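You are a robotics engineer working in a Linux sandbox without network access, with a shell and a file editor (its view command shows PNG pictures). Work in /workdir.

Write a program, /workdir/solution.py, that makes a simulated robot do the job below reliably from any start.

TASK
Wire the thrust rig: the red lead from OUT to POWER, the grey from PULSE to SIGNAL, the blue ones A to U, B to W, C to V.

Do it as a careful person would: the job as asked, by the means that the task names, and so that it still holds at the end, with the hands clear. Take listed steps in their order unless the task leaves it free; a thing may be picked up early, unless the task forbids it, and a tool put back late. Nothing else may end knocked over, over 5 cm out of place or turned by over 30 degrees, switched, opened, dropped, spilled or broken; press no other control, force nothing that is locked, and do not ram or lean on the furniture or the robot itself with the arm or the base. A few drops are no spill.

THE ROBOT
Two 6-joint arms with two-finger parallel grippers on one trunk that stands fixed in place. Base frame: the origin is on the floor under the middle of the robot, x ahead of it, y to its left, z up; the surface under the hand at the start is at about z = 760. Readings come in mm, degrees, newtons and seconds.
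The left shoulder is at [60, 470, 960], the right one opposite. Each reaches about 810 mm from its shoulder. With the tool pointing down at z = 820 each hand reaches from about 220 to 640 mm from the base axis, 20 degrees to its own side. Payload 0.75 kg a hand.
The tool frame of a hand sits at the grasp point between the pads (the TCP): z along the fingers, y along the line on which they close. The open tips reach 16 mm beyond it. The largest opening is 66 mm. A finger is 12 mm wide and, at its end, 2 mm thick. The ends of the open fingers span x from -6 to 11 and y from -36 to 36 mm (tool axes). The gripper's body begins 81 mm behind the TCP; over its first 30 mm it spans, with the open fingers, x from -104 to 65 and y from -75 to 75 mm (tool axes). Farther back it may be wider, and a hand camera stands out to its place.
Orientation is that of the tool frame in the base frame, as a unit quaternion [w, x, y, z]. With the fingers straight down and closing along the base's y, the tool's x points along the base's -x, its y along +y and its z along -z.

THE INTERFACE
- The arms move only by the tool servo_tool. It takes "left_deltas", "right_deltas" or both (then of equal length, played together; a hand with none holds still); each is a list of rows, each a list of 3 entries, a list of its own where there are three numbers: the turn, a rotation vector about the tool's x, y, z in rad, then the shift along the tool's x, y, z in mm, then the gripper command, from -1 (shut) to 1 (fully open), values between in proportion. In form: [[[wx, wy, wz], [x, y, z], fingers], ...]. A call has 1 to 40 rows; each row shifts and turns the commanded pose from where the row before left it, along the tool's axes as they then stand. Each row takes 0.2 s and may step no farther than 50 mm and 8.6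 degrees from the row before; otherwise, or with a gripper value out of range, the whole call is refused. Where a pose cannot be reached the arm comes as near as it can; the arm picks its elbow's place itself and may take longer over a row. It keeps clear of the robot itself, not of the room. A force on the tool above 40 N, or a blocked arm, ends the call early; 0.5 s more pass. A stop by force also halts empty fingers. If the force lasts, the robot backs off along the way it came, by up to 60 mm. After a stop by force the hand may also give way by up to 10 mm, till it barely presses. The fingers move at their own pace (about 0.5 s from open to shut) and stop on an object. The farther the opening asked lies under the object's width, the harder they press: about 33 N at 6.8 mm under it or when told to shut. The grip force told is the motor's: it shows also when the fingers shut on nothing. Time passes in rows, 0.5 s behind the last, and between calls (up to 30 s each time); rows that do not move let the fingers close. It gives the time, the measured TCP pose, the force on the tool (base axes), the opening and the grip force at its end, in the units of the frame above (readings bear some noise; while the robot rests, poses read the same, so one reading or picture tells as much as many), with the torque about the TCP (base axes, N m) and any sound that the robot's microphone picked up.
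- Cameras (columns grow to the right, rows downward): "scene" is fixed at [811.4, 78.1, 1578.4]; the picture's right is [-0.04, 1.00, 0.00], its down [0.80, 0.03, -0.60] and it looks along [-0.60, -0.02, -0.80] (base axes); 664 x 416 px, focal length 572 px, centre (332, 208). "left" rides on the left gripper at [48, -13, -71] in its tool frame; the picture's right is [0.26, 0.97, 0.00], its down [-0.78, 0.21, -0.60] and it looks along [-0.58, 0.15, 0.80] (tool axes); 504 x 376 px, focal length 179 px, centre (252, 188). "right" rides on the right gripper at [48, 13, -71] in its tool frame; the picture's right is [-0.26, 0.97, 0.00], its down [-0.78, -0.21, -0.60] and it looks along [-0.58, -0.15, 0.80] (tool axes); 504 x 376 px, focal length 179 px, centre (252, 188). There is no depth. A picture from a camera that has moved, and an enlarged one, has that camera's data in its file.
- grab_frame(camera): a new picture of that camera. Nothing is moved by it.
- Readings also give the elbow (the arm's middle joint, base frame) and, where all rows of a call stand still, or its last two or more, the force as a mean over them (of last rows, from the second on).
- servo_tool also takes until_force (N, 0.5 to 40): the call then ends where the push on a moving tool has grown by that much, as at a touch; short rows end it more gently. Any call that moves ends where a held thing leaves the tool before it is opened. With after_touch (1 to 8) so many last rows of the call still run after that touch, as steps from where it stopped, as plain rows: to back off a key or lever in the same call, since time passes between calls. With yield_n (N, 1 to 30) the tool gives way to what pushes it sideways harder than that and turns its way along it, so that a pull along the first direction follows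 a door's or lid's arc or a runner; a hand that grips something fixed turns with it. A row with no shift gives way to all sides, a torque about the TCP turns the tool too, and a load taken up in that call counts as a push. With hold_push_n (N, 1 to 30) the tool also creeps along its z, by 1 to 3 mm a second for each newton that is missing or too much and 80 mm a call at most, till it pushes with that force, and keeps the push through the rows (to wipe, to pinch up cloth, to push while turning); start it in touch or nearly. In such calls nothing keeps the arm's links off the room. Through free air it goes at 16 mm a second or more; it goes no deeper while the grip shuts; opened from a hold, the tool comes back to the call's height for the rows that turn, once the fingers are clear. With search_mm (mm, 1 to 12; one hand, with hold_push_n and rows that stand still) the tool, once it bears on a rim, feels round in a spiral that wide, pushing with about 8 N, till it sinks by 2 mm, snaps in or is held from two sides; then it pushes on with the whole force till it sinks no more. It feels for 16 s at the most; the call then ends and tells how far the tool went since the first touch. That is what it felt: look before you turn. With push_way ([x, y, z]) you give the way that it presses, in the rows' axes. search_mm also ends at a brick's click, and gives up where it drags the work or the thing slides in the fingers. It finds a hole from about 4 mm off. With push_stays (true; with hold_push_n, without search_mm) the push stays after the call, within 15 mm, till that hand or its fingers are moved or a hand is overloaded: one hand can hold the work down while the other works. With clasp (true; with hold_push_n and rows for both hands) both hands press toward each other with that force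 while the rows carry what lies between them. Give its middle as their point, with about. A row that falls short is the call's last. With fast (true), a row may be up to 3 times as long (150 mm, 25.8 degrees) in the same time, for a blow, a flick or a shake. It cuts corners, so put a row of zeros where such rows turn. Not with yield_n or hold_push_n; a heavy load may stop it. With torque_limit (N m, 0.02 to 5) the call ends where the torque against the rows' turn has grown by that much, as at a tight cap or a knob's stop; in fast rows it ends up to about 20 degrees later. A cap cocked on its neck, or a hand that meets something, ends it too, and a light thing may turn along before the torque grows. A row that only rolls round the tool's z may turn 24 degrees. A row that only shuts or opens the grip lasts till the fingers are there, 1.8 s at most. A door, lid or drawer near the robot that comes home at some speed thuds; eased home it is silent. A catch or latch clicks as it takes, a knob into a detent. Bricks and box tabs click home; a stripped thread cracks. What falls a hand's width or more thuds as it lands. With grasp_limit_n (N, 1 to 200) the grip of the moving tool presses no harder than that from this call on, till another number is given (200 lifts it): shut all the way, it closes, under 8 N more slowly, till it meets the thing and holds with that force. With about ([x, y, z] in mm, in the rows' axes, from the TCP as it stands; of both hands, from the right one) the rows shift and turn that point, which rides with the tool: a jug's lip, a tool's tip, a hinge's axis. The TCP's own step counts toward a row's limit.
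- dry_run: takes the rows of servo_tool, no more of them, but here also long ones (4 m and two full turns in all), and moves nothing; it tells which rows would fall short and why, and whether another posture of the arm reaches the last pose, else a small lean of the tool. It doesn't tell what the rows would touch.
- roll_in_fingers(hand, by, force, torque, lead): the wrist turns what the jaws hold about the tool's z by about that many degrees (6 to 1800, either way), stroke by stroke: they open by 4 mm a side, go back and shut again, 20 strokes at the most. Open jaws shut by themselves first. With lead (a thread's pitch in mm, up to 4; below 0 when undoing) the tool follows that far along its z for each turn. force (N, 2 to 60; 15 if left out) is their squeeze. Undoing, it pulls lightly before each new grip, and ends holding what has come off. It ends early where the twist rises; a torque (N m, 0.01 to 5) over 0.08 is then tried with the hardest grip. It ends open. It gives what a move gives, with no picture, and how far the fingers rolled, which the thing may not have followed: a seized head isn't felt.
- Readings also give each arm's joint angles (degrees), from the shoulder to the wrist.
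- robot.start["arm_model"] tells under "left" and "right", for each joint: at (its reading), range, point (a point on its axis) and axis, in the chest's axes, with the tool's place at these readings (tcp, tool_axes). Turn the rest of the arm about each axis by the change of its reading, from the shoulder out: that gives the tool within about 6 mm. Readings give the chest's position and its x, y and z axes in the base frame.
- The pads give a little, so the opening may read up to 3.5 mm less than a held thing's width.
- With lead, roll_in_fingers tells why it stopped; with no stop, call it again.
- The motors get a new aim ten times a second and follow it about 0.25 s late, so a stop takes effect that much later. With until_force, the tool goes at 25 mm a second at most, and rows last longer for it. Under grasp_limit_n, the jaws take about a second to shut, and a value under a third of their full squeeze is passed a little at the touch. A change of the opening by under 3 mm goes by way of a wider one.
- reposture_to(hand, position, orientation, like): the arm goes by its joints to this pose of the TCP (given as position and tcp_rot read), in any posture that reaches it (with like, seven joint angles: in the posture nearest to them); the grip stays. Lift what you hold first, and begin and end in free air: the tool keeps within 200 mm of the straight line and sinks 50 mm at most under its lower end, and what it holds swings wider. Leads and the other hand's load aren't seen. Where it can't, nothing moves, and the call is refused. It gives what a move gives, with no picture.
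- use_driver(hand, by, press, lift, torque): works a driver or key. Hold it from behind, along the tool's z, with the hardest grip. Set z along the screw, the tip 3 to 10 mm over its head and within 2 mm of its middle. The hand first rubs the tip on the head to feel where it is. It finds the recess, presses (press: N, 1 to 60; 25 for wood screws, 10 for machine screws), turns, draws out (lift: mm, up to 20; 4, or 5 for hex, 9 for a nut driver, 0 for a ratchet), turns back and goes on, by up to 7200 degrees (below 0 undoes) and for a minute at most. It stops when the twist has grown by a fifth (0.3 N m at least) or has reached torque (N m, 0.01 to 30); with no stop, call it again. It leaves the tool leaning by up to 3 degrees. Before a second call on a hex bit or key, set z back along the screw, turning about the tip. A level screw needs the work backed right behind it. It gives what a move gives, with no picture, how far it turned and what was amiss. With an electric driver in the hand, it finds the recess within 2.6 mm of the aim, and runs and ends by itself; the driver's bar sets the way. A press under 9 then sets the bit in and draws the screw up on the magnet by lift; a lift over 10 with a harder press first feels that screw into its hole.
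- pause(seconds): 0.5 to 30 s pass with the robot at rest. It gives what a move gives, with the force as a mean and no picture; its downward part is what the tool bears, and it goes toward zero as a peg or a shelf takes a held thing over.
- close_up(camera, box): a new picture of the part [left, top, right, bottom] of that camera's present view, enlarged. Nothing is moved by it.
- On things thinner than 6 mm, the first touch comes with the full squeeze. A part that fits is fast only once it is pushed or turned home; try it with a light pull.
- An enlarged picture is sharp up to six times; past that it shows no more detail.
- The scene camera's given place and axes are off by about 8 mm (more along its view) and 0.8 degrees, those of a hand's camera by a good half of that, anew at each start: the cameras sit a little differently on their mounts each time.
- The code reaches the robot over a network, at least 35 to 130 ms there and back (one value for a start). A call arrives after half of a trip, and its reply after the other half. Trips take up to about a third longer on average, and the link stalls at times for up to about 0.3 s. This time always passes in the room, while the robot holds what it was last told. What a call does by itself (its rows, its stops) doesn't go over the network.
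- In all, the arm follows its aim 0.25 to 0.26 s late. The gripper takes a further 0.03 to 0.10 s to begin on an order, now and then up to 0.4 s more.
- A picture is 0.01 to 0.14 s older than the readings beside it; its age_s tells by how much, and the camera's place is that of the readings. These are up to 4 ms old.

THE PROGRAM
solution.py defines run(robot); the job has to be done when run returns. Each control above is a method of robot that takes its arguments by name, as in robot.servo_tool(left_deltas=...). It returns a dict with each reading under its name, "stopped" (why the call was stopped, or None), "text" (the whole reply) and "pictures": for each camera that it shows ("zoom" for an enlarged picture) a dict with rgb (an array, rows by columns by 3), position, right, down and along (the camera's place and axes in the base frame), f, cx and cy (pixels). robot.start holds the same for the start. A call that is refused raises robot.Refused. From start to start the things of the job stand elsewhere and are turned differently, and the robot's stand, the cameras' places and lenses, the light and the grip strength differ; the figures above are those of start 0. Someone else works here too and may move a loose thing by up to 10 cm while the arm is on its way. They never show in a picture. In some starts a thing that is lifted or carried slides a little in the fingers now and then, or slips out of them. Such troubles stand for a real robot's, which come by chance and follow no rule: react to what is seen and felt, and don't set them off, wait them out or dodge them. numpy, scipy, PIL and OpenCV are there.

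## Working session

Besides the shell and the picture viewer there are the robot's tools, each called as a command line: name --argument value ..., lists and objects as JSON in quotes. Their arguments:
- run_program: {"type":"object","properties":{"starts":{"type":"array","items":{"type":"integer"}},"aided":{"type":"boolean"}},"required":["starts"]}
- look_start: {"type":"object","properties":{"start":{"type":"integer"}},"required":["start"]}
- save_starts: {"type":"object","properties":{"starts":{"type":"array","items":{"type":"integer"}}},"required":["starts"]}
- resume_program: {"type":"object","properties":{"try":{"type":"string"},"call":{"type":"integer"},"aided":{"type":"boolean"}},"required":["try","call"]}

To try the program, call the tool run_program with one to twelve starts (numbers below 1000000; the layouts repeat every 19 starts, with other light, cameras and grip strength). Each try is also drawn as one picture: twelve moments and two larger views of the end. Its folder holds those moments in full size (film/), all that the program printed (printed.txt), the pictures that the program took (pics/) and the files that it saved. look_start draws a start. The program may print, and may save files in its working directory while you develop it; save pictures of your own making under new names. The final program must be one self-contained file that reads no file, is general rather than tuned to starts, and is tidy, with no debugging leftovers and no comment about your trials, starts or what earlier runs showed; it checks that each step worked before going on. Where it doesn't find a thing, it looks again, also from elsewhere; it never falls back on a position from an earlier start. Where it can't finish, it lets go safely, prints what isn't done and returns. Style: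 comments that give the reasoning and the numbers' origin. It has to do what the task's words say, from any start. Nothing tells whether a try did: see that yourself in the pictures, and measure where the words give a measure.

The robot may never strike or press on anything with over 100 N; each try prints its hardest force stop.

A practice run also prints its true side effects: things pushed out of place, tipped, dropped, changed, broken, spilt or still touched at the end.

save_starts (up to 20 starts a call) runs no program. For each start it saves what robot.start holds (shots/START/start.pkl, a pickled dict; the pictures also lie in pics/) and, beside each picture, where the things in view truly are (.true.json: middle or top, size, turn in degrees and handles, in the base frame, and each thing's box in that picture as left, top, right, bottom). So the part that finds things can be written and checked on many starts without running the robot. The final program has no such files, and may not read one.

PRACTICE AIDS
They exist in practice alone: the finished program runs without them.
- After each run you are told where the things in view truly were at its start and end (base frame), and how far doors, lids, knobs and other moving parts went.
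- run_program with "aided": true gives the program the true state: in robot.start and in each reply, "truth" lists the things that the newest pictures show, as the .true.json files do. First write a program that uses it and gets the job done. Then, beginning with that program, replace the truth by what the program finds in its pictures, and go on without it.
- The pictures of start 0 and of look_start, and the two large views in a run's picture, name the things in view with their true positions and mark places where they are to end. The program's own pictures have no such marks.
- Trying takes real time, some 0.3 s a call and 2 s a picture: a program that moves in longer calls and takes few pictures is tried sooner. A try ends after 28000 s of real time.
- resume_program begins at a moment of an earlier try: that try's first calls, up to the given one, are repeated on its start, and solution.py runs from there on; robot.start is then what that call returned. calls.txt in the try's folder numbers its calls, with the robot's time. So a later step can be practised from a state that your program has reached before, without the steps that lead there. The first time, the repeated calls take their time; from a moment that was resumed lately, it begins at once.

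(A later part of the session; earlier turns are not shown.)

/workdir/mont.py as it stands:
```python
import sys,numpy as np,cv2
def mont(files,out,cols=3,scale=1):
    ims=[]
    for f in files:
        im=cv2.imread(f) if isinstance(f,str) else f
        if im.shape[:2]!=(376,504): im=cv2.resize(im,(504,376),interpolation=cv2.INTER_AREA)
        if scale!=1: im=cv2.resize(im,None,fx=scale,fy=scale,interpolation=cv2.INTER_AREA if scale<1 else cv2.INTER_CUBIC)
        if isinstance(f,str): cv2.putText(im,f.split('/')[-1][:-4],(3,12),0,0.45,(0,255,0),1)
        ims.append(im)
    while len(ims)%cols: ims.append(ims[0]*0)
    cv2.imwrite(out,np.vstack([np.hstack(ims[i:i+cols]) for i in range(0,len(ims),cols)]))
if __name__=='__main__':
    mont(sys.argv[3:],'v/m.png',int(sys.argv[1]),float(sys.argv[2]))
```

```bash
cd /workdir && cat src/70_plan.py src/75_order.py
```

```text
# ---------------------------------------------------------------------------------------------------
# Choosing grasps
# ---------------------------------------------------------------------------------------------------

HOVER = 52.0  # over a grasp: clears the plugs that are in (42 mm), yet what slips falls only a little


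class Grasp:
    """A way to hold a plug or a cable. frame: x along the thing, z the side that the hand comes from."""

    def __init__(self, pad, frame, pitch, opening, cost):
        self.pad, self.frame, self.pitch, self.opening, self.cost = pad, frame, pitch, opening, cost

    def pose(self, above=0.0):
        tool = self.frame @ hand_axes(0, self.pitch)
        return self.pad + above * self.frame[:, 2] - tool @ PAD, tool

    def joints(self, arm):
        """The arm's angles at the grasp, or None if it cannot get both there and above it."""
        q = arm.solve(*self.pose())
        high = None if q is None else arm.solve(*self.pose(HOVER))
        fine = high is not None and np.abs(high - q).max() < 40 * DEG
        return q if fine and min(q[2], high[2]) > 38 * DEG and abs(q[5]) < 166 * DEG else None

    def moved(self, origin, to, yaw):
        """The same hold on the thing, once its point origin has gone elsewhere and it has turned."""
        spin = turn(UP * yaw)
        return Grasp(to + spin @ (self.pad - origin), spin @ self.frame, self.pitch, self.opening, self.cost)


def along_frame(direction, roll):
    heading, climb = np.arctan2(direction[1], direction[0]), np.arcsin(unit(direction)[2])
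    return turn(UP * heading) @ turn([0, -climb, 0]) @ turn([roll, 0, 0])


def turning(plug):
    """Positive if this plug belongs in the left one of its lead's sockets, so that the cable ends up in a
    plain U; the other way round it would have to cross itself."""
    mate = plug.mate
    if np.linalg.norm(plug.cable[-1] - mate.tail) > 1:
        return cross(mate.middle - plug.middle, plug.axes[:, 0] + mate.axes[:, 0])[2]
    steps = np.diff(np.vstack([plug.middle, plug.cable, mate.middle]), axis=0)
    return wrap(np.diff(np.arctan2(steps[:, 1], steps[:, 0]))).sum() + plug.heading - mate.heading


class Planner:
    """Weighs grasps against what a survey shows. Costs are in rough units: 1 is a small blemish, 5 is about
    as bad as having to move the thing first."""

    def __init__(self, room, survey, failed):
        self.room, self.rig, self.survey, self.failed = room, room.rig, survey, failed
        self.known = {}

    def clutter(self, but=None):
        """Points of all cables, and of all plugs but one."""
        shell = np.array(list(itertools.product(np.linspace(-23, -2, 5), (-4.5, 4.5), (-4.5, 4.5))))
        points = np.vstack([self.survey.points] + [
            np.vstack([shell @ plug.axes.T + plug.place, np.linspace(plug.tail, plug.tip, 13)])
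            for plug in self.survey.plugs if plug is not but])
        points[points[:, 2] < self.rig.table + 4.5, 2] = self.rig.table + CABLE_RADIUS
        return points

    def weigh(self, grasps, clutter, floor):
        """Drop the grasps that would hit something hard, and add to the others what they would touch."""
        kept = []
        for grasp in grasps:
            tcp, tool = grasp.pose()
            if (hand_points(grasp.opening) @ tool[2]).min() + tcp[2] < self.rig.table + floor:
                continue
            clearance = self.room.clearance(tcp, tool, grasp.opening)
            if clearance < 2:
                continue
            local = (clutter - tcp) @ tool
            x, y, z = local.T
            front, back, thick = finger_section(z)
            # How deep a point lies in the fingers' outline, seen along the line on which they close.
            depth = ramp(np.minimum(np.minimum(x - front, back - x), PAD[2] - z - 0.5), -3.5, 0)
            beside = np.abs(y) - grasp.opening / 2
            pinched = depth * ramp(beside, 3, 1) * (z > -60)
            pressed = depth * ramp(beside - thick, 3.5, 1) * (z > -72)
            brushed = box_distance(local, HAND_BLOCKS) < 4
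            grasp.cost += (1.5 * ramp(clearance, 8, 2) + 0.8 * pinched.sum() + 0.6 * pressed.sum() + 0.1 * brushed.sum()
                           + sum(2.5 * (np.linalg.norm(grasp.pad - pad) < 4) + (np.linalg.norm(grasp.pad - pad) < 15)
                                 for pad in self.failed))
            kept.append(grasp)
        return sorted(kept, key=lambda grasp: grasp.cost)

    def on_plug(self, plug, backwards=False):
        """Grasps across a plug's body. The fingers lean towards the pin, which keeps them off the box when
        the plug goes in; shallow grasps pass over cables that lie beside it."""
        if (plug, backwards) not in self.known:
            direction = plug.axes[:, 0] * (-1 if backwards else 1)
            face = along_frame(direction, 0).T @ plug.axes[:, 2]
            lies = wrap(4 * np.arctan2(-face[1], face[2])) / 4
            grasps = []
            for pitch, roll, behind, opening, depth in itertools.product(
                    (20, 14, 29), (0, 12, -12, 24, -24), (13, 18, 9), (26, 20), (2.0, -0.7, -2.5)):
                frame = along_frame(direction, lies + roll * DEG)
                cost = (0.012 * (pitch - 20) ** 2 + 0.003 * roll ** 2 + 0.15 * abs(behind - 13) + 0.08 * (26 - opening)
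                        + 0.11 * (2 - depth) ** 2 + 0.5 * backwards)
                grasps.append(Grasp(plug.at(-behind) - depth * frame[:, 2], frame, pitch * DEG, opening, cost))
            self.known[plug, backwards] = self.weigh(grasps, self.clutter(plug), 1.0)
        return self.known[plug, backwards]

    def on_cable(self, plug, along):
        """Grasps on a plug's cable, this far from its boot, with the fingertips down on the table."""
        near, place, far = resample(plug.cable, along + np.array([-8, 0, 8]))
        clutter = self.clutter()
        own = cKDTree(resample(plug.cable, along + np.arange(-24, 25, 2)) * [1, 1, 0.3])
        pad = np.r_[place[:2], max(place[2] - 8, self.rig.table - 0.5)]
        grasps = [Grasp(pad, along_frame(way * (near - far) * [1, 1, 0], roll * DEG), pitch * DEG, opening,
                        0.15 * abs(roll) + 0.06 * abs(pitch) + 0.1 * (18 - opening))
                  for way in (1, -1) for roll in (0, 10, -10) for pitch in (0, 14, -14, 26) for opening in (18, 12)]
        for grasp in grasps:  # a leaning hand meets the table with a corner
            tcp, tool = grasp.pose()
            grasp.pad = pad + UP * max(0, self.rig.table - 0.5 - tcp[2] - (hand_points(grasp.opening) @ tool[2]).min())
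        return self.weigh(grasps, clutter[own.query(clutter * [1, 1, 0.3])[0] > 2], -1.0)

    def seat(self, arm, name, pitch):
        """How an arm gets a plug into a socket: (roll, angles), or None. The pins are round, so the hand may
        roll about them towards its own shoulder, which it needs for the middle of the row."""
        if (arm, name, pitch) not in self.known:
            self.known[arm, name, pitch] = None
            for roll in -arm.sign * np.arange(0, 36, 7) * DEG:
                grasp = Grasp(self.rig.world([-10, SOCKETS[name][1], 0]), along_frame(self.rig.axes[:, 0], roll), pitch, 20, 0)
                q = arm.solve(*grasp.pose())
                if q is not None and q[2] > 48 * DEG and self.room.clearance(*grasp.pose(), 20) > 0:
                    self.known[arm, name, pitch] = roll, q
                    break
        return self.known[arm, name, pitch]

    def direct(self, plug, name):
        """The best way to take a plug and put it in without a change of grip: (cost, arm, grasp, roll)."""
        best = np.inf, None, None, None
        for arm in self.rig.arms:
            for grasp in self.on_plug(plug)[:80]:
                seat = self.seat(arm, name, grasp.pitch)
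                if seat is None:
                    continue
                cost = grasp.cost + 3 * abs(seat[0])
                q = grasp.joints(arm) if cost < best[0] else None
                # The long way round would wind the cable up.
                if q is not None and abs(seat[1][5] - q[5]) < 200 * DEG:
                    best = cost, arm, grasp, seat[0]
        return best

    def in_the_way(self, middles, name):
        """From 0 to 1, how badly plugs lying here would be covered by a socket's plug and its cable."""
        local = self.rig.local(middles)
        return ramp(np.abs(local[..., 1] - SOCKETS[name][1]), 42, 30) * ramp(local[..., 0], -115, -85)

    def spots(self, plug, avoid, target):
        """Where a plug might be laid, best first: (cost, middle, heading). Free table, not in front of the
        sockets to avoid, near the socket that it is meant for, and within its cable's reach."""
        rig, clutter = self.rig, self.clutter(plug)
        own = cKDTree(plug.cable[path_lengths(plug.cable) < 110]).query(clutter)[0] < 7
        tree = cKDTree(np.vstack([clutter[~own, :2], [[0, 0]]]))
        x, y, heading = (grid.ravel() for grid in np.meshgrid(
            np.arange(-160, -60, 10), np.arange(-340, 400, 10), np.arange(-90, 91, 30) * DEG))
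        middles = rig.world(np.column_stack([x, y, np.full(len(x), BODY_HALF - SOCKET_HEIGHT)]))
        ways = np.column_stack([np.cos(heading), np.sin(heading)])
        gaps = np.min([tree.query(middles[:, :2] + along * ways)[0] for along in (-18, -6, 6, 18)], 0)
        moves = np.linalg.norm(middles - plug.middle, axis=1)
        costs = (4 * ramp(gaps, 24, 6) + moves / 70 + 5 * ramp(moves, 30, 15) + 0.5 * np.abs(heading)
                 + 0.6 * np.abs(wrap(heading - plug.heading)) + 3 * ramp(middles[:, 0], 300, 270)
                 + ramp(x, -135, -160) + np.abs(y - SOCKETS[target][1]) / 90)
        for name in avoid:
            costs += 6 * self.in_the_way(middles, name) + 2 * ramp(np.abs(y - SOCKETS[name][1]), 30, 15)
        if plug.mate is not None:
            costs += 20 * ramp(np.linalg.norm(middles - plug.mate.tail, axis=1), 190, 260)
        return [(costs[k], middles[k], heading[k]) for k in np.argsort(costs)[:60]]

    def shift(self, plug, avoid, target):
        """The best way to lay a plug where it can be taken for its socket: (cost, arm, grasp, same grasp there)."""
        best = np.inf, None, None, None
        takes = []
        for arm, backwards in itertools.product(self.rig.arms, (False, True)):
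            found = ((arm, grasp, grasp.joints(arm)) for grasp in self.on_plug(plug, backwards)[:50])
            takes += itertools.islice((take for take in found if take[2] is not None), 2)
        for spot_cost, middle, heading in self.spots(plug, avoid, target) if takes else ():
            later = Grasp(middle, turn(UP * heading), 22 * DEG, 26, 0)
            if not any(self.seat(arm, target, later.pitch) and later.joints(arm) is not None for arm in self.rig.arms):
                spot_cost += 4
            for arm, grasp, q in takes:
                cost = grasp.cost + 0.4 * spot_cost
                if cost < best[0]:
                    there = grasp.moved(plug.middle, middle + UP, wrap(heading - plug.heading))
                    there.frame = along_frame(there.frame[:, 0] * [1, 1, 0], 0)
                    q_there = there.joints(arm)
                    if (q_there is not None and abs(q_there[5] - q[5]) < 200 * DEG
                            and self.room.clearance(*there.pose(), there.opening) > 6):
                        best = cost, arm, grasp, there
        return best

    def drag(self, plug, avoid, target):
        """The best way to pull a plug that cannot be grasped into the open by its cable; as shift."""
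        best = np.inf, None, None, None
        spots = self.spots(plug, avoid, target)[:30]
        for along in np.arange(10, min(path_lengths(plug.cable)[-1] - 8, 160), 15):
            for arm, grasp in itertools.product(self.rig.arms, self.on_cable(plug, along)[:4]):
                grip_cost = grasp.cost + 1.5 + along / 50
                q = grasp.joints(arm) if grip_cost < best[0] else None
                for spot_cost, middle, _ in spots if q is not None else ():
                    # The plug trails the hand, so the hand has to go past the spot by the cable between.
                    end = middle + unit(middle - plug.middle) * 0.8 * np.linalg.norm(grasp.pad - plug.middle)
                    local = np.clip(self.rig.local(end), [TABLE_FRONT + 20, -380, -99], [-60, 450, 99])
                    end, wanted = self.rig.world(np.r_[local[:2], 4 - SOCKET_HEIGHT]), end
                    cost = grip_cost + 0.4 * spot_cost + np.linalg.norm(end - wanted) / 30
                    taut = (plug.mate is not None and plug.mate.socket
                            and np.linalg.norm(end - plug.mate.tail) > CABLE_LENGTH - along - 60)
                    there = grasp.moved(grasp.pad, end, 0.0)
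                    if cost < best[0] and not taut and self.clear_between(arm, grasp, there):
                        best = cost, arm, grasp, there
        return best

    def clear_between(self, arm, grasp, there):
        """Whether the shut hand can slide straight from one place to the other."""
        q, q_there = grasp.joints(arm), there.joints(arm)
        return q_there is not None and abs(q_there[5] - q[5]) < np.pi and all(
            self.room.clearance(tcp, grasp.pose()[1], 4) > 4 for tcp in np.linspace(grasp.pose()[0], there.pose()[0], 9)[1:])
# ---------------------------------------------------------------------------------------------------
# Keeping the leads apart
# ---------------------------------------------------------------------------------------------------

# A wired lead's loop covers the table in front of its sockets, and a loose lead under it would tangle with
# it. So each lead waits beside the loops that come before it, in a lane from which it goes in untwisted:
# the middle between its plugs (rig frame) and whether their pins point left (1) or right (-1).
LANES = dict(zip(LEADS, ((-75, 245, 1), (-125, 310, -1), (-95, -65, 1), (-128, -283, 1), (-125, -283, 1))))
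SIDING = (-42, -283, 1)  # for the last lead, while the one before it is still in their lane

# A lead springs back to a hairpin, 40 mm wide and 165 mm from its bend to the plugs' middles, 190 mm to the
# pins' tips. Held at the bend it is raised and laid along an arc round the tips, so that they hardly slide:
# (mm back from the plugs' middles, mm over the table). At the top it hangs clear of the plugs that are in.
HAIRPIN = 165.0
ARC = ((0, 250), (25, 195), (75, 155), (130, 100), (160, 45), (167, 3))


def ends(plug):
    return [plug] if plug.mate is None else [plug, plug.mate]


def footprint(plug):
    """Points all along a plug's lead, as seen from above."""
    return np.vstack([plug.cable] + [np.linspace(end.tail, end.tip, 9) for end in ends(plug)])[:, :2]


def gap(points, others):
    return cKDTree(points).query(others)[0].min()


class Dispatcher:
    """Decides which loose lead goes to which sockets, which end first, and which has to be laid aside."""

    def __init__(self, planner, laid):
        self.planner, self.rig, self.laid = planner, planner.rig, laid
        plugs = planner.survey.plugs
        self.waiting = [lead for lead in LEADS if not planner.room.filled & set(lead)]
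        self.loose = [plug for k, plug in enumerate(plugs)
                      if plug.mate not in plugs[:k] and not any(end.socket for end in ends(plug))]
        self.first_end = functools.lru_cache(None)(self.first_end)
        self.roles = {}
        for colour in COLOURS:
            leads = [lead for lead in self.waiting if SOCKETS[lead[0]][0] == colour]
            found = [plug for plug in self.loose if plug.colour == colour]
            found += [None] * (len(leads) - len(found))
            cast = min(itertools.permutations(found, len(leads)), key=lambda cast: sum(map(self.effort, cast, leads)))
            self.roles.update({lead: plug for lead, plug in zip(leads, cast) if plug is not None})

    def lane(self, lead):
        return SIDING if lead == LEADS[4] and LEADS[3] in self.waiting else LANES[lead]

    def in_lane(self, lead, back, across=0.0, up=0.0):
        x, y, way = self.lane(lead)
        return self.rig.world([x + across, y - way * back, up - SOCKET_HEIGHT])

    def off_lane(self, plug, lead):
        return np.linalg.norm(footprint(plug).mean(0) - self.in_lane(lead, 75)[:2])

    def effort(self, plug, lead):
        return 0 if plug is None else (not self.ready(plug, lead)) + (not plug.traced) + self.off_lane(plug, lead) ** 2 / 1e5

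    def strain(self, plug, name, lead):
        """The cost of putting this end in first, while its mate stays where it lies."""
        mate, side = plug.mate, -1 if name == lead[0] else 1
        x, y, _ = self.rig.local(mate.middle)
        # The mate must not have to cross the first half of the cable, which would twist the two together: it
        # has to lie towards its own socket already, or be free to pass in front of the first one's bulge.
        crosses = ramp(side * (y - SOCKETS[name][1]), 60, 20)
        if side * mate.axes[1, 0] > 0.3:
            crosses = min(crosses, ramp(x, -125, -100))
        # The cable has to span the distance, and bend out of one boot and into the other with 25 mm radius.
        chord = mate.tail - self.rig.world([-BODY_LENGTH - BOOT_LENGTH, SOCKETS[name][1], 0])
        bends = np.arccos([unit(chord) @ -self.rig.axes[:, 0], unit(chord) @ mate.axes[:, 0]])
        needed = np.linalg.norm(chord) + 25 * (bends - np.sin(bends)).sum()
        return 5 * crosses + 5 * ramp(needed, 270, 320) + 5 * ((turning(plug) > 0) != (name == lead[0]))

    def first_end(self, plug, lead):
        """The best way to begin a lead: (cost for both ends, plug, socket, arm, grasp, roll)."""
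        best = (np.inf,)
        options = itertools.product(ends(plug), lead) if plug.mate is not None else ()
        for strain, end, name in sorted(((self.strain(*option, lead), *option) for option in options), key=lambda o: o[0]):
            if strain < best[0]:
                cost, *way = self.planner.direct(end, name)
                cost += strain + min(self.planner.direct(end.mate, lead[name == lead[0]])[0], 8)
                if cost < best[0]:
                    best = cost, end, name, *way
        return best

    def ready(self, plug, lead):
        """Whether a loose lead can stay as it lies. One that will not lie better is given up on."""
        if self.laid[lead, self.lane(lead)] >= 3:
            return True
        middles, cable = self.rig.local([end.middle for end in ends(plug)]), self.rig.local(plug.cable)
        for left, right in LEADS[:LEADS.index(lead)]:
            centre, half = (SOCKETS[left][1] + SOCKETS[right][1]) / 2, (SOCKETS[left][1] - SOCKETS[right][1]) / 2
            if np.abs(middles[:, 1] - centre).min() < half + 22 or np.abs(cable[:, 1] - centre).min() < half:
                return False
        if middles[:, 0].min() < TABLE_FRONT + 25:
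            return False
        return lead != self.waiting[0] or (not self.touched(plug) and self.first_end(plug, lead)[0] < 3.5)

    def touched(self, plug):
        return [other for other in self.loose if other is not plug and gap(footprint(plug), footprint(other)) < 7]

    def blocking(self, lead):
        """The other leads that lie in this one's lane."""
        lane = np.array([self.in_lane(lead, back, across)[:2] for back in range(-25, 170, 10) for across in (-20, 0, 20)])
        return [other for other, plug in self.roles.items() if other != lead and gap(lane, footprint(plug)) < 18]

    def next_to_lay(self):
        """The lead that is best moved to its lane now, as (lead, arm, grasp, angles on the way), or None."""
        due = [lead for lead, plug in self.roles.items() if not self.ready(plug, lead)]
        due += [other for other, plug in self.roles.items() if other not in due and self.off_lane(plug, other) > 30
                and self.laid[other, self.lane(other)] < 3 and any(other in self.blocking(lead) for lead in due)]
        best, choice = 16.0, None
        for crowd, lead in sorted((2.5 * len(self.blocking(lead)) + len(self.touched(self.roles[lead])), lead) for lead in due):
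            if crowd < best:
                cost, *way = self.lay(self.roles[lead], lead)
                if crowd + cost < best:
                    best, choice = crowd + cost, (lead, *way)
        log(0, "DUE", [(l[0], self.rig.local(self.roles[l].middle)[:2].round()) for l in due], best) if due else None  # DBG
        return choice

    def lay(self, plug, lead):
        """The best way to lift a lead at its bend and lay it in its lane: (cost, arm, grasp, angles)."""
        best = np.inf, None, None, None
        length = path_lengths(plug.cable)[-1]
        half = length / 2 if plug.traced else min(CABLE_LENGTH / 2, length - 8)
        before, bend, after = resample(plug.cable, half + np.array([-60, 0, 60]))
        inwards = before + after - 2 * bend
        spin = turn(UP * (self.rig.yaw + self.lane(lead)[2] * np.pi / 2 - np.arctan2(inwards[1], inwards[0])))
        plugs = np.mean([end.middle for end in ends(plug)], 0)
        for offset in (0, 10, -10, 22, -22, 36, -36, 55, -55):
            if abs(offset) / 12 > best[0] or not 10 < half + offset <= length - 8:
                continue
            for grasp, arm in itertools.product(self.planner.on_cable(plug, half + offset)[:6], self.rig.arms):
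                cost = grasp.cost + abs(offset) / 12
                path = [grasp.joints(arm) if cost < best[0] else None]
                level = along_frame(grasp.frame[:, 0], 0) @ hand_axes(0, grasp.pitch)
                stations = [(grasp.pad + HOVER * grasp.frame[:, 2], grasp.pose()[1])]
                stations += [(np.r_[(plugs + (grasp.pad - plugs) * back / HAIRPIN)[:2], self.rig.table + up], level)
                             for back, up in ARC[3::-1] if self.rig.table + up > grasp.pad[2] + HOVER]
                stations += [(self.in_lane(lead, back, 0, up) + spin @ (grasp.pad - bend) * [1, 1, 0] * back / HAIRPIN,
                              spin @ level) for back, up in ARC]
                for pad, tool in stations:
                    if path[-1] is not None:
                        q, stretch = self.reach_out(arm, pad, tool)
                        path.append(q)
                        cost += stretch
                if path[-1] is not None:
                    twist = np.abs(np.diff(np.array(path)[:, 5]))
                    if np.sort(twist)[-2] < np.pi / 2 and cost + 0.15 * twist.max() < best[0]:
                        best = cost + 0.15 * twist.max(), arm, grasp, path[1:]
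        return best

    def reach_out(self, arm, pad, tool):
        """Angles that bring the fingertips to a point, and at what cost. High up, where the arm's reach is
        less, the hand may lean outwards and stop short."""
        out = unit((pad - arm.points[1]) * [1, 1, 0])
        for lean, short in ((0, 0), (12, 0), (24, 0), (30, 30), (30, 70), (30, 120), (30, 170)):
            axes = turn(cross(out, UP) * lean * DEG) @ tool
            tcp = pad - short * out - axes @ PAD
            q = arm.solve(tcp, axes) if 3 * lean + short <= pad[2] - self.rig.table + 20 else None
            if q is not None and self.planner.room.clearance(tcp, axes, 4) > 2:
                return q, lean / 200 + short / 200
        return None, 0
```

```bash
cd /workdir && cat src/80_job.py; cat exp/layonly.py; cat lg.sh sv.py
```

```text
# ---------------------------------------------------------------------------------------------------
# The job
# ---------------------------------------------------------------------------------------------------

HELD_WIDTH = (10.3, 13.3)  # the 13 mm body reads 11.8 between the soft pads; with a cable beside it, more
CABLE_WIDTH = (0.5, 4.5)  # a cable reads 1.1 to 2.7


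class Job:
    def __init__(self, robot):
        self.body = Body(robot)
        self.arms = self.body.arms
        self.rig = Rig(self.arms)
        self.room = Room(self.rig)
        self.failed = []  # where the fingers have closed in vain
        self.laid = collections.Counter()  # how often each lead has been laid in a lane

    # ----- getting about

    def travel(self, goals, rest=2):
        """Empty hands to their goals, raising the shoulder on the way by as much as the room needs."""
        paths, share = {}, np.linspace(0, 1, 9)[:, None]
        for arm, goal in goals.items():
            for raised in (0, 3, 6, 10, 15, 22):
                path = arm.q + share * (goal - arm.q) - np.sqrt(4 * share * (1 - share)) * np.eye(6)[1] * raised * DEG
                poses = [arm.pose(q) for q in path]
                gaps = np.array([self.room.clearance(*pose, max(arm.width, arm.opening)) for pose in poses])
                heights = np.array([pose[0][2] for pose in poses]) - self.rig.table
                if (gaps[1:-1].min() >= min(25, gaps[0], gaps[-1])
                        and heights[1:-1].min() >= min(heights[0] + 15, heights[-1] + 15, 100)):
                    break
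            paths[arm] = path[1:] if raised else goal
        self.body.move(paths, 45.0, rest)

    def go_alone(self, arm, goal):
        """One hand to its goal, the other out of the way beside its own shoulder."""
        other = self.body.other(arm)
        self.travel({arm: goal, other: self.parked(other)})

    def parked(self, arm):
        return arm.solve([270, arm.sign * 420, 980], hand_axes(0, 10 * DEG))

    def reach(self, arm, tcp, tool):
        q = arm.solve(tcp, tool)
        if q is None:
            raise Trouble("the %s arm does not reach %s" % (arm.side, np.round(tcp)))
        return q

    def slide(self, arm, poses, step, free=True):
        """Through poses that lie close together, so that the wrist has no call to turn over."""
        path = [self.reach(arm, *pose) for pose in poses]
        if np.abs(np.diff([arm.q] + path, axis=0)).max() > 220 * DEG:
            raise Trouble("the %s wrist is at its limit" % arm.side)
        self.body.move({arm: path}, step, free=free)

    # ----- calibration

    def gaze(self, arm, target, azimuth, elevation, distance, roll):
        """Angles at which the camera sees the target just clear of the fingertips (degrees given)."""
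        direction = turn(UP * azimuth * DEG) @ [np.cos(elevation * DEG), 0, -np.sin(elevation * DEG)]
        tool = turn(direction * roll * DEG) @ hand_axes(azimuth * DEG, (73 - elevation) * DEG)
        return arm.solve(target - direction * distance - tool @ arm.eye()[0], tool)

    def find_rig(self):
        blind = list(self.arms)
        for x, y, z, yaw, pitch in ((300, 170, 930, 10, 45), (270, 130, 950, 0, 55), (340, 210, 940, 25, 42),
                                    (250, 220, 920, 20, 55), (330, 130, 960, 0, 38)):
            self.body.move({arm: self.reach(arm, [x, arm.sign * y, z], hand_axes(-arm.sign * yaw * DEG, pitch * DEG))
                            for arm in blind}, rest=2)
            for arm in list(blind):
                view = self.body.look(arm)
                pixels = spot_rings(view)
                log(0, "first", arm.side, len(pixels))  # DBG
                if pixels:
                    self.rig.sightings.append((view, pixels, 1.0))
                    blind.remove(arm)
            if not blind:
                return self.rig.fit(8)
        raise Trouble("the row of sockets is not to be seen")

    def calibrate(self, arm):
        """The readings are degrees off, so each arm is calibrated on the rings: from far and from many
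        sides, then in the postures of plugging in. Last the camera finds its own fingertips."""
        rig, body = self.rig, self.body
        for k, (along, azimuth, elevation, distance, roll) in enumerate((
                (130, 0, 38, 240, 0), (190, 35, 38, 220, 0), (200, -5, 38, 180, 25), (150, -50, 40, 200, -10),
                (0, -40, 35, 230, 10), (20, -15, 50, 190, -20))):
            target = rig.world([0, arm.sign * along, 0])
            q = self.gaze(arm, target, arm.sign * azimuth, elevation, distance, arm.sign * roll)
            if q is not None:
                self.go_alone(arm, q)
                tcp, tool = arm.pose()
                rings = np.array([rig.socket(name) for name in SOCKETS])
                rays = unit(np.vstack([rings, target]) - tcp - tool @ arm.eye()[0])
                facing = (rays[:-1] @ rig.axes[:, 0] > 0.4) & (rays[:-1] @ rays[-1] > 0.8)
                rig.sight(body.look(arm, np.vstack([rings[facing], target]), 16), 16 if k < 4 else 8)
        for name in ("A", "POWER", "PULSE", "OUT") if arm.sign > 0 else ("B", "C", "U", "W"):
            tools = [hand_axes(0, 25 * DEG, -arm.sign * roll * DEG) for roll in (0, 10, 20, 30)]
            postures = [arm.solve(rig.socket(name) + rig.axes @ [-40, 0, 25] - tool @ PAD, tool) for tool in tools]
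            for q in [q for q in postures if q is not None][:1]:
                self.go_alone(arm, q)
                rig.sight(body.look(arm, rig.socket(name), 25), 6, [name])
        self.go_alone(arm, self.reach(arm, rig.world([-130, arm.sign * 350, 90]), hand_axes(-arm.sign * 20 * DEG, 0)))
        for opening in (66, 40):
            body.grip(arm, opening)
            tcp, tool = arm.pose()
            view = body.look(arm, [tcp + tool @ [6, side * opening / 2, 14] for side in (-1, 1)], 10)
            corners = finger_corners(view)
            if corners:
                rig.sightings.append((view, corners, 0.7))
                rig.fit()
        log(0, "calibrated", rig.state, arm.errors[18:21], np.array(rig.misses) * 200)  # DBG

    # ----- looking over the table

    def vantage(self, arm, ahead, aside, slant):
        """Angles that put the camera high over the table, its picture's long side along the row."""
        down = np.array([np.cos(slant), 0, np.sin(slant)])
        along = np.array([np.sin(slant), 0, -np.cos(slant)])
        tool = np.column_stack([[0, 1, 0], down, along]) @ arm.eye()[1].T
        wanted = self.rig.world([ahead, arm.sign * aside, 285 - SOCKET_HEIGHT])
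        easy = np.array([330, arm.sign * 350, wanted[2]])
        for place in np.linspace(wanted, easy, 15):
            q = arm.solve(place - tool @ arm.eye()[0], tool)
            if q is not None:
                return q
        raise Trouble("the %s camera cannot be put over the table" % arm.side)

    def survey(self, offset=0.0):
        """Both hands look down from three places each. Most cables run along the row, so their heights come
        from views at different distances from it. offset moves all of them, for a second opinion."""
        views = []
        for arm in self.arms:
            arm.opening = 6.0  # nearly shut, the fingers hide least
        for ahead, aside, slant in ((-265, 135, 60), (-150, 350, 44), (-50, 200, 22)):
            self.travel({arm: self.vantage(arm, ahead - offset / 2 - 12 * arm.sign, aside + offset, (slant + 2 * arm.sign) * DEG)
                         for arm in self.arms})
            views += [self.body.look_ahead(arm) for arm in self.arms]
        keep("survey", views=views, filled=sorted(self.room.filled))  # DBG
        keep("end", rig=self.rig.state, errors={a.side: a.errors for a in self.arms})  # DBG
        survey = Survey(self.rig, views, self.room.filled)
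        log(0, "SURVEY m%.0f" % survey.margin, " ".join("%s%s(%d,%d,%.1f|%d s%.2f L%d/%d)" % (p.colour[0], p.socket or "", *(self.rig.local(p.middle) + [0, 0, 35]), p.heading / DEG, p.support, path_lengths(p.cable)[-1], p.bends) for p in survey.plugs))  # DBG
        return survey

    # ----- taking and laying down

    def descend(self, arm, grasp, plug):
        """Open fingers round a plug. It is looked at twice on the way, which shows whether it is still there
        and, from the two heights, exactly where."""
        arm.opening = grasp.opening
        self.go_alone(arm, self.reach(arm, *grasp.pose(HOVER)))
        views, seen = [], plug
        for above in (16.0, 0.0):
            views.append(self.body.look(arm, seen.at(-15), 28))
            masks = {view: behind_fingers(view, 1.5) for view in views}
            seen = fit_plug(plug, views, [3, 3, 1, 3, 3, 8], (4, 3, 2, 1.5, 1, 1),
                            lambda view, points: pixel_values(masks[view], view.project(points)) > 0)
            keep("hover", v=views[-1], g=plug, f=seen)  # DBG
            log(1, "hover", seen.middle - plug.middle, seen.middle[2] - self.rig.table, seen.axes[2, :2] / DEG, seen.support)  # DBG
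            if seen.support < 0.35:
                raise Trouble("the %s plug is not where it was" % plug.colour)
            there = grasp.moved(plug.middle, np.r_[seen.middle[:2], plug.middle[2]], wrap(seen.heading - plug.heading))
            self.slide(arm, [there.pose(above)], 12 if above else 5, free=bool(above))
        log(1, "down", (arm.pose()[0] - there.pose()[0]) @ there.frame)  # DBG
        return there, seen

    def take_cable(self, arm, grasp, plug):
        """Pinch a plug's cable, if a look from above shows that it is still there."""
        arm.opening = grasp.opening
        self.go_alone(arm, self.reach(arm, *grasp.pose(HOVER)))
        view = self.body.look(arm, grasp.pad, 35)
        piece = plug.cable[np.linalg.norm(plug.cable - grasp.pad, axis=1) < 30]
        shifts = np.array(list(itertools.product(np.arange(-4, 4.1), np.arange(-4, 4.1), [0])))
        shares = likeness(view.sample(piece + shifts[:, None]), plug.colour).mean(1)
        keep("hover", v=view, pts=piece)  # DBG
        log(1, "cable seen", shares.max(), shares ** 4 @ shifts / (shares ** 4).sum())  # DBG
        if shares.max() < 0.5:
            raise Trouble("the %s cable is not where it was" % plug.colour)
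        grasp = grasp.moved(np.zeros(3), np.average(shifts, 0, shares ** 4), 0.0)
        self.slide(arm, [grasp.pose(12)], 14)
        self.slide(arm, [grasp.pose(-0.5)], 5, free=False)
        log(1, "down", (arm.pose()[0] - grasp.pose()[0]) @ grasp.frame)  # DBG
        self.body.grip(arm, 0)
        log(0, "cable width", arm.width)  # DBG
        if not CABLE_WIDTH[0] < arm.width < CABLE_WIDTH[1]:
            width = arm.width
            self.failed.append(grasp.pad)
            self.let_go(arm, max(grasp.opening, width + 6), grasp.frame[:, 2])
            raise Trouble("the fingers closed to %.1f mm, which is not one cable" % width)

    def let_go(self, arm, opening, up):
        """Open just enough, and leave the way the fingers came."""
        self.body.grip(arm, opening)
        tcp, tool = arm.pose()
        self.slide(arm, [(tcp + up * height, tool) for height in (20, 45)], 12)

    def take(self, arm, grasp, plug):
        """Grasp a plug; returns its pose in the tool frame."""
        grasp, seen = self.descend(arm, grasp, plug)
        self.body.grip(arm, 0)
        log(0, "width", arm.width)  # DBG
        if not HELD_WIDTH[0] < arm.width < HELD_WIDTH[1]:
            width = arm.width
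            keep("held", v=self.body.look(arm, seen.middle, 30), g=seen, f=None)  # DBG
            self.failed.append(grasp.pad)
            self.let_go(arm, max(grasp.opening, width + 6), grasp.frame[:, 2])
            raise Trouble("the fingers closed to %.1f mm, which is not a plug held squarely" % width)
        # Closing centres the plug between the pads and squares it to them; its other three freedoms stay.
        tcp, tool = arm.pose()
        pin = unit(tool.T @ seen.axes[:, 0] * [1, 0, 1])
        middle = tool.T @ (seen.middle - tcp) * [1, 0, 1]
        held = Plug(plug.colour, middle + pin * BODY_LENGTH / 2, np.column_stack([pin, [0, 1, 0], np.cross(pin, [0, 1, 0])]))
        return held

    def carry(self, arm, up, tcp, tool):
        """Lift a plug, bring it away from the boxes, and over to a pose at the same height. It is mostly
        turned before it travels, so that its cable swings out in front and is not pushed into a curl."""
        start, axes = arm.pose()
        high = start + up * max(10, self.rig.table + 60 - (start + axes @ PAD)[2])
        away = high - self.rig.axes[:, 0] * max(0, 55 + self.rig.local(high + axes @ PAD)[0])
        turned = turn(0.7 * turn_vector(tool @ axes.T)) @ axes
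        between = 0.85 * (away + axes @ PAD) + 0.15 * (tcp + tool @ PAD) - turned @ PAD, turned
        poses = [(start + up * 10, axes), (high, axes), (away, axes), between, (tcp, tool)]
        self.slide(arm, [pose for pose in poses if pose is not between or arm.solve(*pose) is not None], 18)

    def shift(self, plug, arm, grasp, there):
        self.take(arm, grasp, plug)
        self.carry(arm, grasp.frame[:, 2], *there.pose(HOVER))
        self.slide(arm, [there.pose(14)], 14)
        self.slide(arm, [there.pose()], 6, free=False)
        self.let_go(arm, 22, UP)

    def drag(self, plug, arm, grasp, there):
        self.take_cable(arm, grasp, plug)
        self.failed.append(grasp.pad)
        self.slide(arm, [(tcp, grasp.pose()[1]) for tcp in np.linspace(grasp.pose(8)[0], there.pose(4)[0], 5)], 12)
        self.let_go(arm, 14, grasp.frame[:, 2])

    def lay(self, plug, arm, grasp, path):
        self.take_cable(arm, grasp, plug)
        for part in (path[:-6], path[-6:-5], path[-5:-3]):  # DBG
            self.body.move({arm: part}, 20.0)  # DBG
            keep("scene", rgb=self.body.robot.grab_frame(camera="scene")["pictures"]["scene"]["rgb"], v=self.body.look(arm))  # DBG
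        path = path[-3:]  # DBG
        self.body.move({arm: path[:-1]}, 20.0)
        self.body.move({arm: path[-1]}, 10.0, free=False)
        self.let_go(arm, 16, UP)

    # ----- plugging in

    def see_held(self, arm, held):
        """Where the plug now sits in the fingers; it may have slid or tipped."""
        if arm.width < HELD_WIDTH[0]:
            raise Trouble("the plug has slipped from the fingers")
        view = self.body.look(arm, held.carried(*arm.pose()).at(-12), 20)
        guess = held.carried(view.tcp, view.tool)
        mask = behind_fingers(view, 1.5, [np.sign(arm.eye()[0][1])])

        def fit(spread, reaches):
            return fit_plug(guess, [view], spread, reaches, lambda _, points: pixel_values(mask, view.project(points)) > 0)

        seen = fit([0.7, 0.7, 0.7, 0.5, 1.5, 0.5], (2, 1.5, 1, 1))
        slid = fit([3, 0.7, 2, 0.5, 10, 0.7], (6, 5, 4, 3, 2, 1.5, 1, 1))
        keep("held", v=view, g=guess, f=seen, s=slid)  # DBG
        log(1, "held", *[x for p in (seen, slid) for x in ((p.tip - guess.tip) @ guess.axes, turn_vector(guess.axes.T @ p.axes) / DEG, p.support)], arm.width)  # DBG
        return (slid if slid.support > seen.support + 0.15 else seen).carried(-view.tool.T @ view.tcp, view.tool.T)

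    def plug_in(self, plug, name, arm, grasp, roll):
        rig, body = self.rig, self.body
        axes, hole, pin = along_frame(rig.axes[:, 0], roll), rig.socket(name), PIN_LENGTH[plug.colour]
        log(0, "PLUG", name, rig.local(plug.middle)[:2], "cost", grasp.cost, arm.side, "pitch", round(grasp.pitch / DEG), "open", grasp.opening, "pad", ((grasp.pad - plug.place) @ grasp.frame)[::2], "lean", round(grasp.frame[2, 1] / DEG), "roll", round(roll / DEG))  # DBG
        held = self.take(arm, grasp, plug)

        def lined_up(tip):
            tool = axes @ held.axes.T
            return hole + rig.axes @ tip - tool @ held.tip, tool

        def tip_now():
            return (held.carried(*arm.pose()).tip - hole) @ rig.axes

        def advance(tip, step, force=0.0, free=False):
            # Only the first three joints move: they keep their direction, so their friction stays put.
            q = arm.q.copy()
            lever = held.at(pin - max(0, tip[0]))
            for _ in range(4):
                tcp, tool = arm.pose(q)
                jac = arm.jacobian(arm.true_joints(q), tcp + tool @ lever)[:3]
                q[:3] += np.linalg.solve(jac[:, :3], hole + rig.axes @ np.r_[min(0, tip[0]), tip[1:]] - tcp - tool @ lever)
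            body.move({arm: q + jac.T @ rig.axes[:, 0] * force / STIFFNESS}, step, free=free)
            log(1, "advance", np.array(tip), force, "->", tip_now(), turn_vector(axes.T @ held.carried(*arm.pose()).axes) / DEG, arm.force, body.heard)  # DBG

        self.carry(arm, grasp.frame[:, 2], *lined_up([-30, 0, 25]))
        misses = []
        for attempt in range(7):
            self.slide(arm, [lined_up([-23, 0, 2])], 12)
            held = self.see_held(arm, held)
            self.slide(arm, [lined_up([-15, 0, 0])], 5)
            advance([-8.5, 0, 0], 3, free=True)
            advance([-5, 0, 0], 2, free=True)
            view = body.look(arm, hole, 14)
            offset = pin_offset(view, held.carried(view.tcp, view.tool), hole, rig.axes[:, 1:].T)
            keep("near", v=view, g=held.carried(view.tcp, view.tool), name=name)  # DBG
            log(1, "pin", None if offset is None else offset @ rig.axes, PIN_STATS)  # DBG
            if offset is not None:
                held = held.carried(view.tool.T @ offset, np.eye(3))
            aim = next_aim(misses, 1.1 if offset is None else 0.5)
            for short in (-3, -1.2):
                advance(np.r_[short, aim], 2, free=True)
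            advance(np.r_[4, aim], 1.5)
            if tip_now()[0] > 1.5:
                body.heard = body.heard.replace("snap", "")
                for force in (0, 8, 14, 19, 23):
                    advance(np.r_[pin if force else pin - 2, aim], 3, force)
                    if "snap" in body.heard:
                        self.room.filled.add(name)
                        self.failed.clear()
                        log(0, "SEATED", name, attempt, force)  # DBG
                        return self.let_go(arm, 21, axes[:, 2])
                    if tip_now()[0] < 3.3:
                        break
            keep("near", v=body.look(arm, hole, 14), g=held.carried(*arm.pose()), name=name + " miss")  # DBG
            misses.append(tip_now()[1:])
            advance(np.r_[-8, tip_now()[1:]], 4)
        raise Trouble("the plug does not go into %s" % name)

    # ----- deciding

    def begin_lead(self, planner, lead):
        """Lay one of the loose leads in its lane, or, once they all lie well, put this one's first end in."""
        dispatcher = Dispatcher(planner, self.laid)
        move = dispatcher.next_to_lay()
        if move is not None:
            log(0, "LAY", move[0][0], self.rig.local(move[2].pad)[:2], "cost", move[2].cost, move[1].side, "pitch", round(move[2].pitch / DEG))  # DBG
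            self.lay(dispatcher.roles[move[0]], *move[1:])
            self.laid[move[0], dispatcher.lane(move[0])] += 1
            self.failed.clear()
        elif lead in dispatcher.roles and dispatcher.first_end(dispatcher.roles[lead], lead)[0] < np.inf:
            self.plug_in(*dispatcher.first_end(dispatcher.roles[lead], lead)[1:])
        else:
            raise Trouble("no lead for %s and %s can be got at" % lead)

    def finish_lead(self, planner, name, plug, patient):
        """Put a lead's second end in, or first bring it to where it can be grasped well."""
        if plug is None or plug.socket:
            raise Trouble("the plug for %s is not to be seen" % name)
        cost, *way = planner.direct(plug, name)
        if cost > 4:
            shift, drag = (plan(plug, self.room.filled, name) for plan in (planner.shift, planner.drag))
            log(0, "HARD", name, self.rig.local(plug.middle), cost, shift[0], drag[0], *[self.rig.local(g.pad) for w in (shift, drag) for g in w[2:] if g])  # DBG
            if min(shift[0], drag[0]) + (1 if patient else 6) < cost:
                return self.shift(plug, *shift[1:]) if shift[0] < drag[0] else self.drag(plug, *drag[1:])
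        if cost == np.inf:
            raise Trouble("the plug for %s cannot be got at" % name)
        self.plug_in(plug, name, *way)

    def step(self, survey, lead, patient):
        """One thing towards this lead."""
        planner = Planner(self.room, survey, self.failed)
        seated = {plug.socket: plug for plug in survey.plugs}
        for name, other in (lead, lead[::-1]):
            if other in self.room.filled:
                return self.finish_lead(planner, name, seated[other].mate if other in seated else None, patient)
        self.begin_lead(planner, lead)

    def free_hands(self):
        """After trouble: lay down what is still held, in the middle of the free strip, and lift the hand."""
        for arm in (arm for arm in self.arms if arm.opening == 0):
            tcp, tool = arm.pose()
            x, _, z = self.rig.local(tcp + tool @ PAD)
            with contextlib.suppress(Trouble):
                if arm.width > CABLE_WIDTH[0] and z > 16 - SOCKET_HEIGHT:
                    back = tcp - self.rig.axes[:, 0] * (x + 90)
                    self.slide(arm, [(back, tool), (back - UP * (z + SOCKET_HEIGHT - 16), tool)], 10, free=False)
            with contextlib.suppress(Trouble):
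                self.let_go(arm, 22, UP)

    def wire(self):
        self.find_rig()
        for arm in self.arms:
            self.calibrate(arm)
        for lead in LEADS:
            offset = 0
            for patience in range(16 if lead == LEADS[0] else 8, 0, -1):
                if self.room.filled >= set(lead):
                    break
                try:
                    self.step(self.survey(offset), lead, patience > 2)
                    offset = 0
                except Trouble as trouble:
                    log(0, "TROUBLE", trouble)  # DBG
                    offset = (offset + 25) % 75
                    self.free_hands()
            if not self.room.filled >= set(lead):
                break
        self.survey()


def next_aim(misses, doubt):
    """Where across the face the hole most likely is, given how many mm the pin's place is in doubt and where
    it has already stubbed. A pin finds its hole from about a millimetre off."""
    places = np.stack(np.meshgrid(*[np.arange(-4, 4.1, 0.2)] * 2), -1)
    chance = (1 + ((places / doubt / [0.8, 1.2]) ** 2).sum(2) / 4) ** -2.5
    for miss in misses:
        chance *= 1 - 0.85 * np.exp(-((places - miss) ** 2).sum(2) / 2)
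    return places.reshape(-1, 2)[ndimage.gaussian_filter(chance, 2).argmax()]


def run(robot):
    job = Job(robot)
    job.wire()
    print(sorted(job.room.filled))
def run(robot):
    job = Job(robot)
    def stop(*a): log(0, "WOULD PLUG", a[1]); raise StopIteration
    job.plug_in = stop
    try: job.wire()
    except StopIteration: pass
#!/bin/bash
# lg.sh run-dir : short event log
grep "^0" $1/log.txt | grep -v -E "SURVEY|calibrated|first" | sed -E 's/^0 \[([0-9]+) [0-9]+s\]/\1/; s/([0-9]\.[0-9])[0-9]/\1/g; s/  +/ /g; s/\[ /[/g' | cut -c1-${2:-125} | tr '\n' '|' | sed -E 's/\|[0-9]+ (width|SEATED|TROUBLE|cable width)/ > \1/g' | tr '|' '\n'
"""sv.py run call... : plan pictures of the surveys that precede these calls;  raw as first arg: the raw views"""
import sys
from viz import *
A=sys.argv[1:];raw=A[0]=='raw';A=A[raw:];ims=[]
for a in A:
    if 'start' in a:K,arms,rig=scene('runs/'+a);run=a;continue
    s=[s for s in K['survey'] if s['call']<=int(a)][-1]
    for v in s['views']:v.locate()
    if raw:
        V=[v.rgb[::-1,::-1,::-1] for v in s['views']]
        ims+=[np.hstack(V[0:2]),np.hstack(V[2:4]),V[4],V[6]];continue
    S=Survey(rig,s['views'],s['filled']);ims.append(plan(S,run+' %d'%s['call']))
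    print(a,'m%.0f'%S.margin,' '.join('%s%s(%d,%d)%.2f/L%d/%d'%(p.colour[0],p.socket or '',*rig.local(p.middle)[:2],p.support,path_lengths(p.cable)[-1],p.bends) for p in S.plugs),'REJ',*['%s(%d,%d,%d)%.2f'%(p.colour[0],*rig.local(p.middle)+[0,0,35],p.support) for p in S.rejected])
cv2.imwrite('v/m.png',np.vstack(ims))
```

```bash
cd /workdir && for s in 3 6 9 13 14 18; do echo == $s; ./lg.sh runs/014_start$s 150; echo; done; cat viz.py
```

```text
== 3
72 DUE [('OUT', array([-20., 336.])), ('PULSE', array([-167., 287.])), ('B', array([-157., -85.])), ('C', array([-32., -155.]))] 0.0
72 LAY OUT [-65.7 182.1] cost 0.0 left pitch 0 > cable width 1.6
107 DUE [('OUT', array([-36., 189.])), ('PULSE', array([-167., 286.])), ('B', array([-157., -85.])), ('C', array([-32., -155.]))] 0.2
107 LAY OUT [-71.3 73.2] cost 0.0 left pitch 0 > cable width 1.2
142 DUE [('PULSE', array([-167., 287.])), ('B', array([-157., -85.])), ('C', array([-32., -155.]))] 0.4
142 LAY PULSE [-140.9 122.2] cost 0.0 left pitch 0 > cable width 1.2
177 DUE [('B', array([-157., -85.])), ('C', array([-32., -155.]))] 0.8
177 LAY B [-94.6 -238.9] cost 0.0 right pitch 0 > cable width 1.6
212 DUE [('C', array([-32., -155.]))] 3.3
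212 LAY C [-11.4 -320.6] cost 0.8 right pitch 14 > cable width 2.0
247 DUE [('C', array([-44., -5.]))] 5.5
247 LAY C [-20.8 -125.6] cost 5.4 right pitch 26 > cable width 1.6
282 WOULD PLUG OUT
282 real 826.5 cpu 42.0

== 6
72 DUE [('OUT', array([-41., 301.])), ('PULSE', array([-142., 214.])), ('B', array([-119., -107.])), ('C', array([-84., -152.]))] 1.0
72 LAY C [-60.8 -317.6] cost 0.0 right pitch 0 > cable width 1.4
107 DUE [('PULSE', array([-142., 214.])), ('B', array([-119., -107.]))] 2.2
107 LAY B [-40.3 -103.0] cost 0.2 right pitch 0 > cable width 1.2
142 DUE [('PULSE', array([-107., 194.])), ('C', array([-8., -294.])), ('A', array([-159., -97.]))] 2.5
142 LAY A [-173.8 -148.2] cost 0.0 right pitch 0 > cable width 1.9
177 DUE [('OUT', array([-81., 297.])), ('PULSE', array([-142., 214.]))] 2.5
177 LAY OUT [-46.2 136.1] cost 0.0 left pitch 0 > cable width 1.4
212 DUE [('OUT', array([-114., 235.])), ('PULSE', array([-142., 214.]))] 3.5
212 LAY OUT [-74.1 75.1] cost 0.0 left pitch 0 > cable width 1.9
247 DUE [('OUT', array([-41., 237.])), ('PULSE', array([-142., 214.]))] 3.2
247 LAY PULSE [-183.2 144.4] cost 1.7 left pitch 0 > cable width 1.2
282 WOULD PLUG POWER
282 real 806.7 cpu 36.8

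== 9
72 DUE [('OUT', array([-78., 174.])), ('PULSE', array([-167., 215.])), ('A', array([-67., 72.])), ('C', array([-40., -153.])), ('B', array([-114., -22
72 LAY C [-82.0 -312.3] cost 0.0 right pitch 0 > cable width 1.7
107 DUE [('OUT', array([-78., 174.])), ('PULSE', array([-167., 215.])), ('A', array([-67., 72.])), ('B', array([-114., -224.]))] 2.5
107 LAY B [-166.1 -336.9] cost 0.0 right pitch 0 > cable width 1.7
142 DUE [('OUT', array([-78., 174.])), ('PULSE', array([-167., 215.])), ('A', array([-67., 73.]))] 1.8
142 LAY A [-40.5 -26.4] cost 1.5 right pitch 0 > cable width 2.3 > TROUBLE a move ended early: stopped in row 11 (right hand): the held thing left the tool; the commanded pose is now the measured one
167 DUE [('OUT', array([-45., 197.])), ('PULSE', array([-167., 215.])), ('A', array([-116., 60.]))] 0.4
167 LAY PULSE [-189.6 137.5] cost 0.0 left pitch 0 > cable width 1.7
202 DUE [('OUT', array([-78., 174.])), ('A', array([-116., 60.]))] 1.6
202 LAY A [-38.4 -81.6] cost 0.5 right pitch 0 > cable width 2.0
237 DUE [('OUT', array([-78., 174.]))] 1.9
237 LAY OUT [-19.8 29.1 ] cost 1.0 left pitch -14 > cable width 1.7
272 WOULD PLUG POWER
272 real 773.1 cpu 41.9

== 13
72 DUE [('OUT', array([-8., 348.])), ('PULSE', array([-155., 228.])), ('B', array([-135., -124.])), ('C', array([-42., 80.]))] 2.2
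72 LAY PULSE [-106.8 75.5] cost 0.0 left pitch 0 > cable width 1.7
107 DUE [('OUT', array([-8., 348.])), ('B', array([-74., 66.])), ('C', array([-42., 80.]))] 1.9
107 LAY B [-39.5 -75.8] cost 0.9 right pitch -14 > cable width 2.4
142 DUE [('OUT', array([-8., 348.])), ('B', array([-135., -124.])), ('C', array([-132., -302.]))] 0.8
142 LAY C [-117.3 -464.3] cost 0.0 right pitch 0 > cable width 2.0
177 DUE [('OUT', array([-8., 348.])), ('B', array([-135., -124.]))] 1.3
177 LAY B [-164.2 -198.8] cost 1.2 right pitch 0 > cable width 1.7
212 DUE [('OUT', array([-8., 348.]))] 16.0 > TROUBLE no lead for OUT and POWER can be got at
227 DUE [('OUT', array([-8., 348.]))] 16.0 > TROUBLE no lead for OUT and POWER can be got at
242 DUE [('OUT', array([-8., 348.]))] 16.0 > TROUBLE no lead for OUT and POWER can be got at
257 DUE [('OUT', array([-8., 348.]))] 16.0 > TROUBLE no lead for OUT and POWER can be got at
272 DUE [('OUT', array([-8., 348.]))] 16.0 > TROUBLE no lead for OUT and POWER can be got at
287 DUE [('OUT', array([-8., 348.]))] 16.0 > TROUBLE no lead for OUT and POWER can be got at
302 DUE [('OUT', array([-8., 348.]))] 16.0 > TROUBLE no lead for OUT and POWER can be got at
317 DUE [('OUT', array([27., 370.]))] 16.0 > TROUBLE no lead for OUT and POWER can be got at
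332 DUE [('OUT', array([-8., 348.]))] 16.0 > TROUBLE no lead for OUT and POWER can be got at
347 DUE [('OUT', array([27., 370.]))] 16.0 > TROUBLE no lead for OUT and POWER can be got at
362 DUE [('OUT', array([-8., 348.]))] 16.0 > TROUBLE no lead for OUT and POWER can be got at
377 DUE [('OUT', array([-8., 348.]))] 16.0 > TROUBLE no lead for OUT and POWER can be got at
392 real 863.3 cpu 70.9

== 14
72 DUE [('OUT', array([-20., 313.])), ('PULSE', array([-125., 280.])), ('B', array([-119., -146.])), ('C', array([-35., -144.]))] 0.3
72 LAY PULSE [-66.9 122.9] cost 0.0 left pitch 0 > cable width 2.1
107 DUE [('OUT', array([-20., 313.])), ('B', array([-155., -130.])), ('C', array([-35., -144.]))] 1.8
107 LAY C [-48.6 -308.3] cost 0.0 right pitch 0 > cable width 2.4
142 DUE [('OUT', array([-20., 313.])), ('B', array([-155., -130.]))] 3.7
142 LAY B [-180.4 -186.6] cost 2.6 right pitch -14 > cable width 2.1
177 DUE [('OUT', array([-20., 313.]))] 16.0
177 WOULD PLUG OUT
177 real 465.2 cpu 20.9

== 18
72 DUE [('PULSE', array([-165., 294.])), ('C', array([-116., -110.])), ('B', array([-39., -190.]))] 0.4
72 LAY PULSE [-153.3 126.6] cost 0.0 left pitch 0 > cable width 1.7
107 DUE [('C', array([-156., -110.])), ('B', array([-39., -190.]))] 4.4
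107 LAY C [-147.7 -272.5] cost 0.0 right pitch 0 > cable width 1.5
142 WOULD PLUG POWER
142 real 405.9 cpu 14.0

from lib import *
from mont import mont
import glob
def last(s): return sorted(glob.glob(f'runs/*_start{s}'))[-1]
def draw(v,*plugs,text=None):
    im=v.rgb[...,::-1].copy()
    for p,c in zip(plugs,itertools.cycle([(0,255,0),(0,255,255),(255,0,255)])):
        if p is None:continue
        for u in v.project(p.outline(v)[0]):
            if v.inside(u):cv2.circle(im,tuple((u*8).round().astype(int)),8,c,-1,cv2.LINE_AA,3)
        if v.inside(v.project(p.tip)):cv2.circle(im,tuple(v.project(p.tip).round().astype(int)),3,c,1)
    if text:cv2.putText(im,str(text),(4,20),0,.7,(0,255,0),2)
    return im
def scene(run):
    K,arms=load(run);e=K['end'][-1]
    for k in arms:arms[k].errors=e['errors'][k]
    rig=Rig((arms['left'],arms['right']));rig.state=e['rig'];return K,arms,rig
def plan(S,text=''):
    rig=S.rig;x,y=np.meshgrid(np.arange(70,-226,-1.),np.arange(480,-400,-1.),indexing='ij');G=rig.world(np.stack([x,y,x*0-31],-1))
    best=np.zeros(x.shape);im=np.zeros(x.shape+(3,))
    for v in S.views:
        px=v.project(G);w=v.inside(px)*(-unit(G-v.place)[...,2])*(pixel_values(behind_fingers(v,2),px.reshape(-1,2)).reshape(x.shape)==0);m=w>best;im[m]=v.sample(G)[m];best=np.maximum(best,w)
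    im=np.ascontiguousarray(im[...,::-1].astype(np.uint8))
    P=lambda p:tuple(int(round(k)) for k in(480-rig.local(p)[1],70-rig.local(p)[0]))
    for c,pts in S.clouds.items():
        for p in pts:cv2.circle(im,P(p),1 if p[2]-rig.table>14 else 0,{'red':(255,255,255),'grey':(0,0,0),'blue':(0,255,255)}[c],-1)
    for p in S.plugs:
        cv2.arrowedLine(im,P(p.tail),P(p.tip),(0,160,0) if p.socket else (0,255,0),1,cv2.LINE_AA,tipLength=.2)
        if p.mate:cv2.line(im,P(p.middle),P(p.mate.middle),(255,0,255) if p.cable is not None else (0,0,0),1)
    cv2.putText(im,str(text),(4,20),0,.6,(0,255,0),2);return im
```

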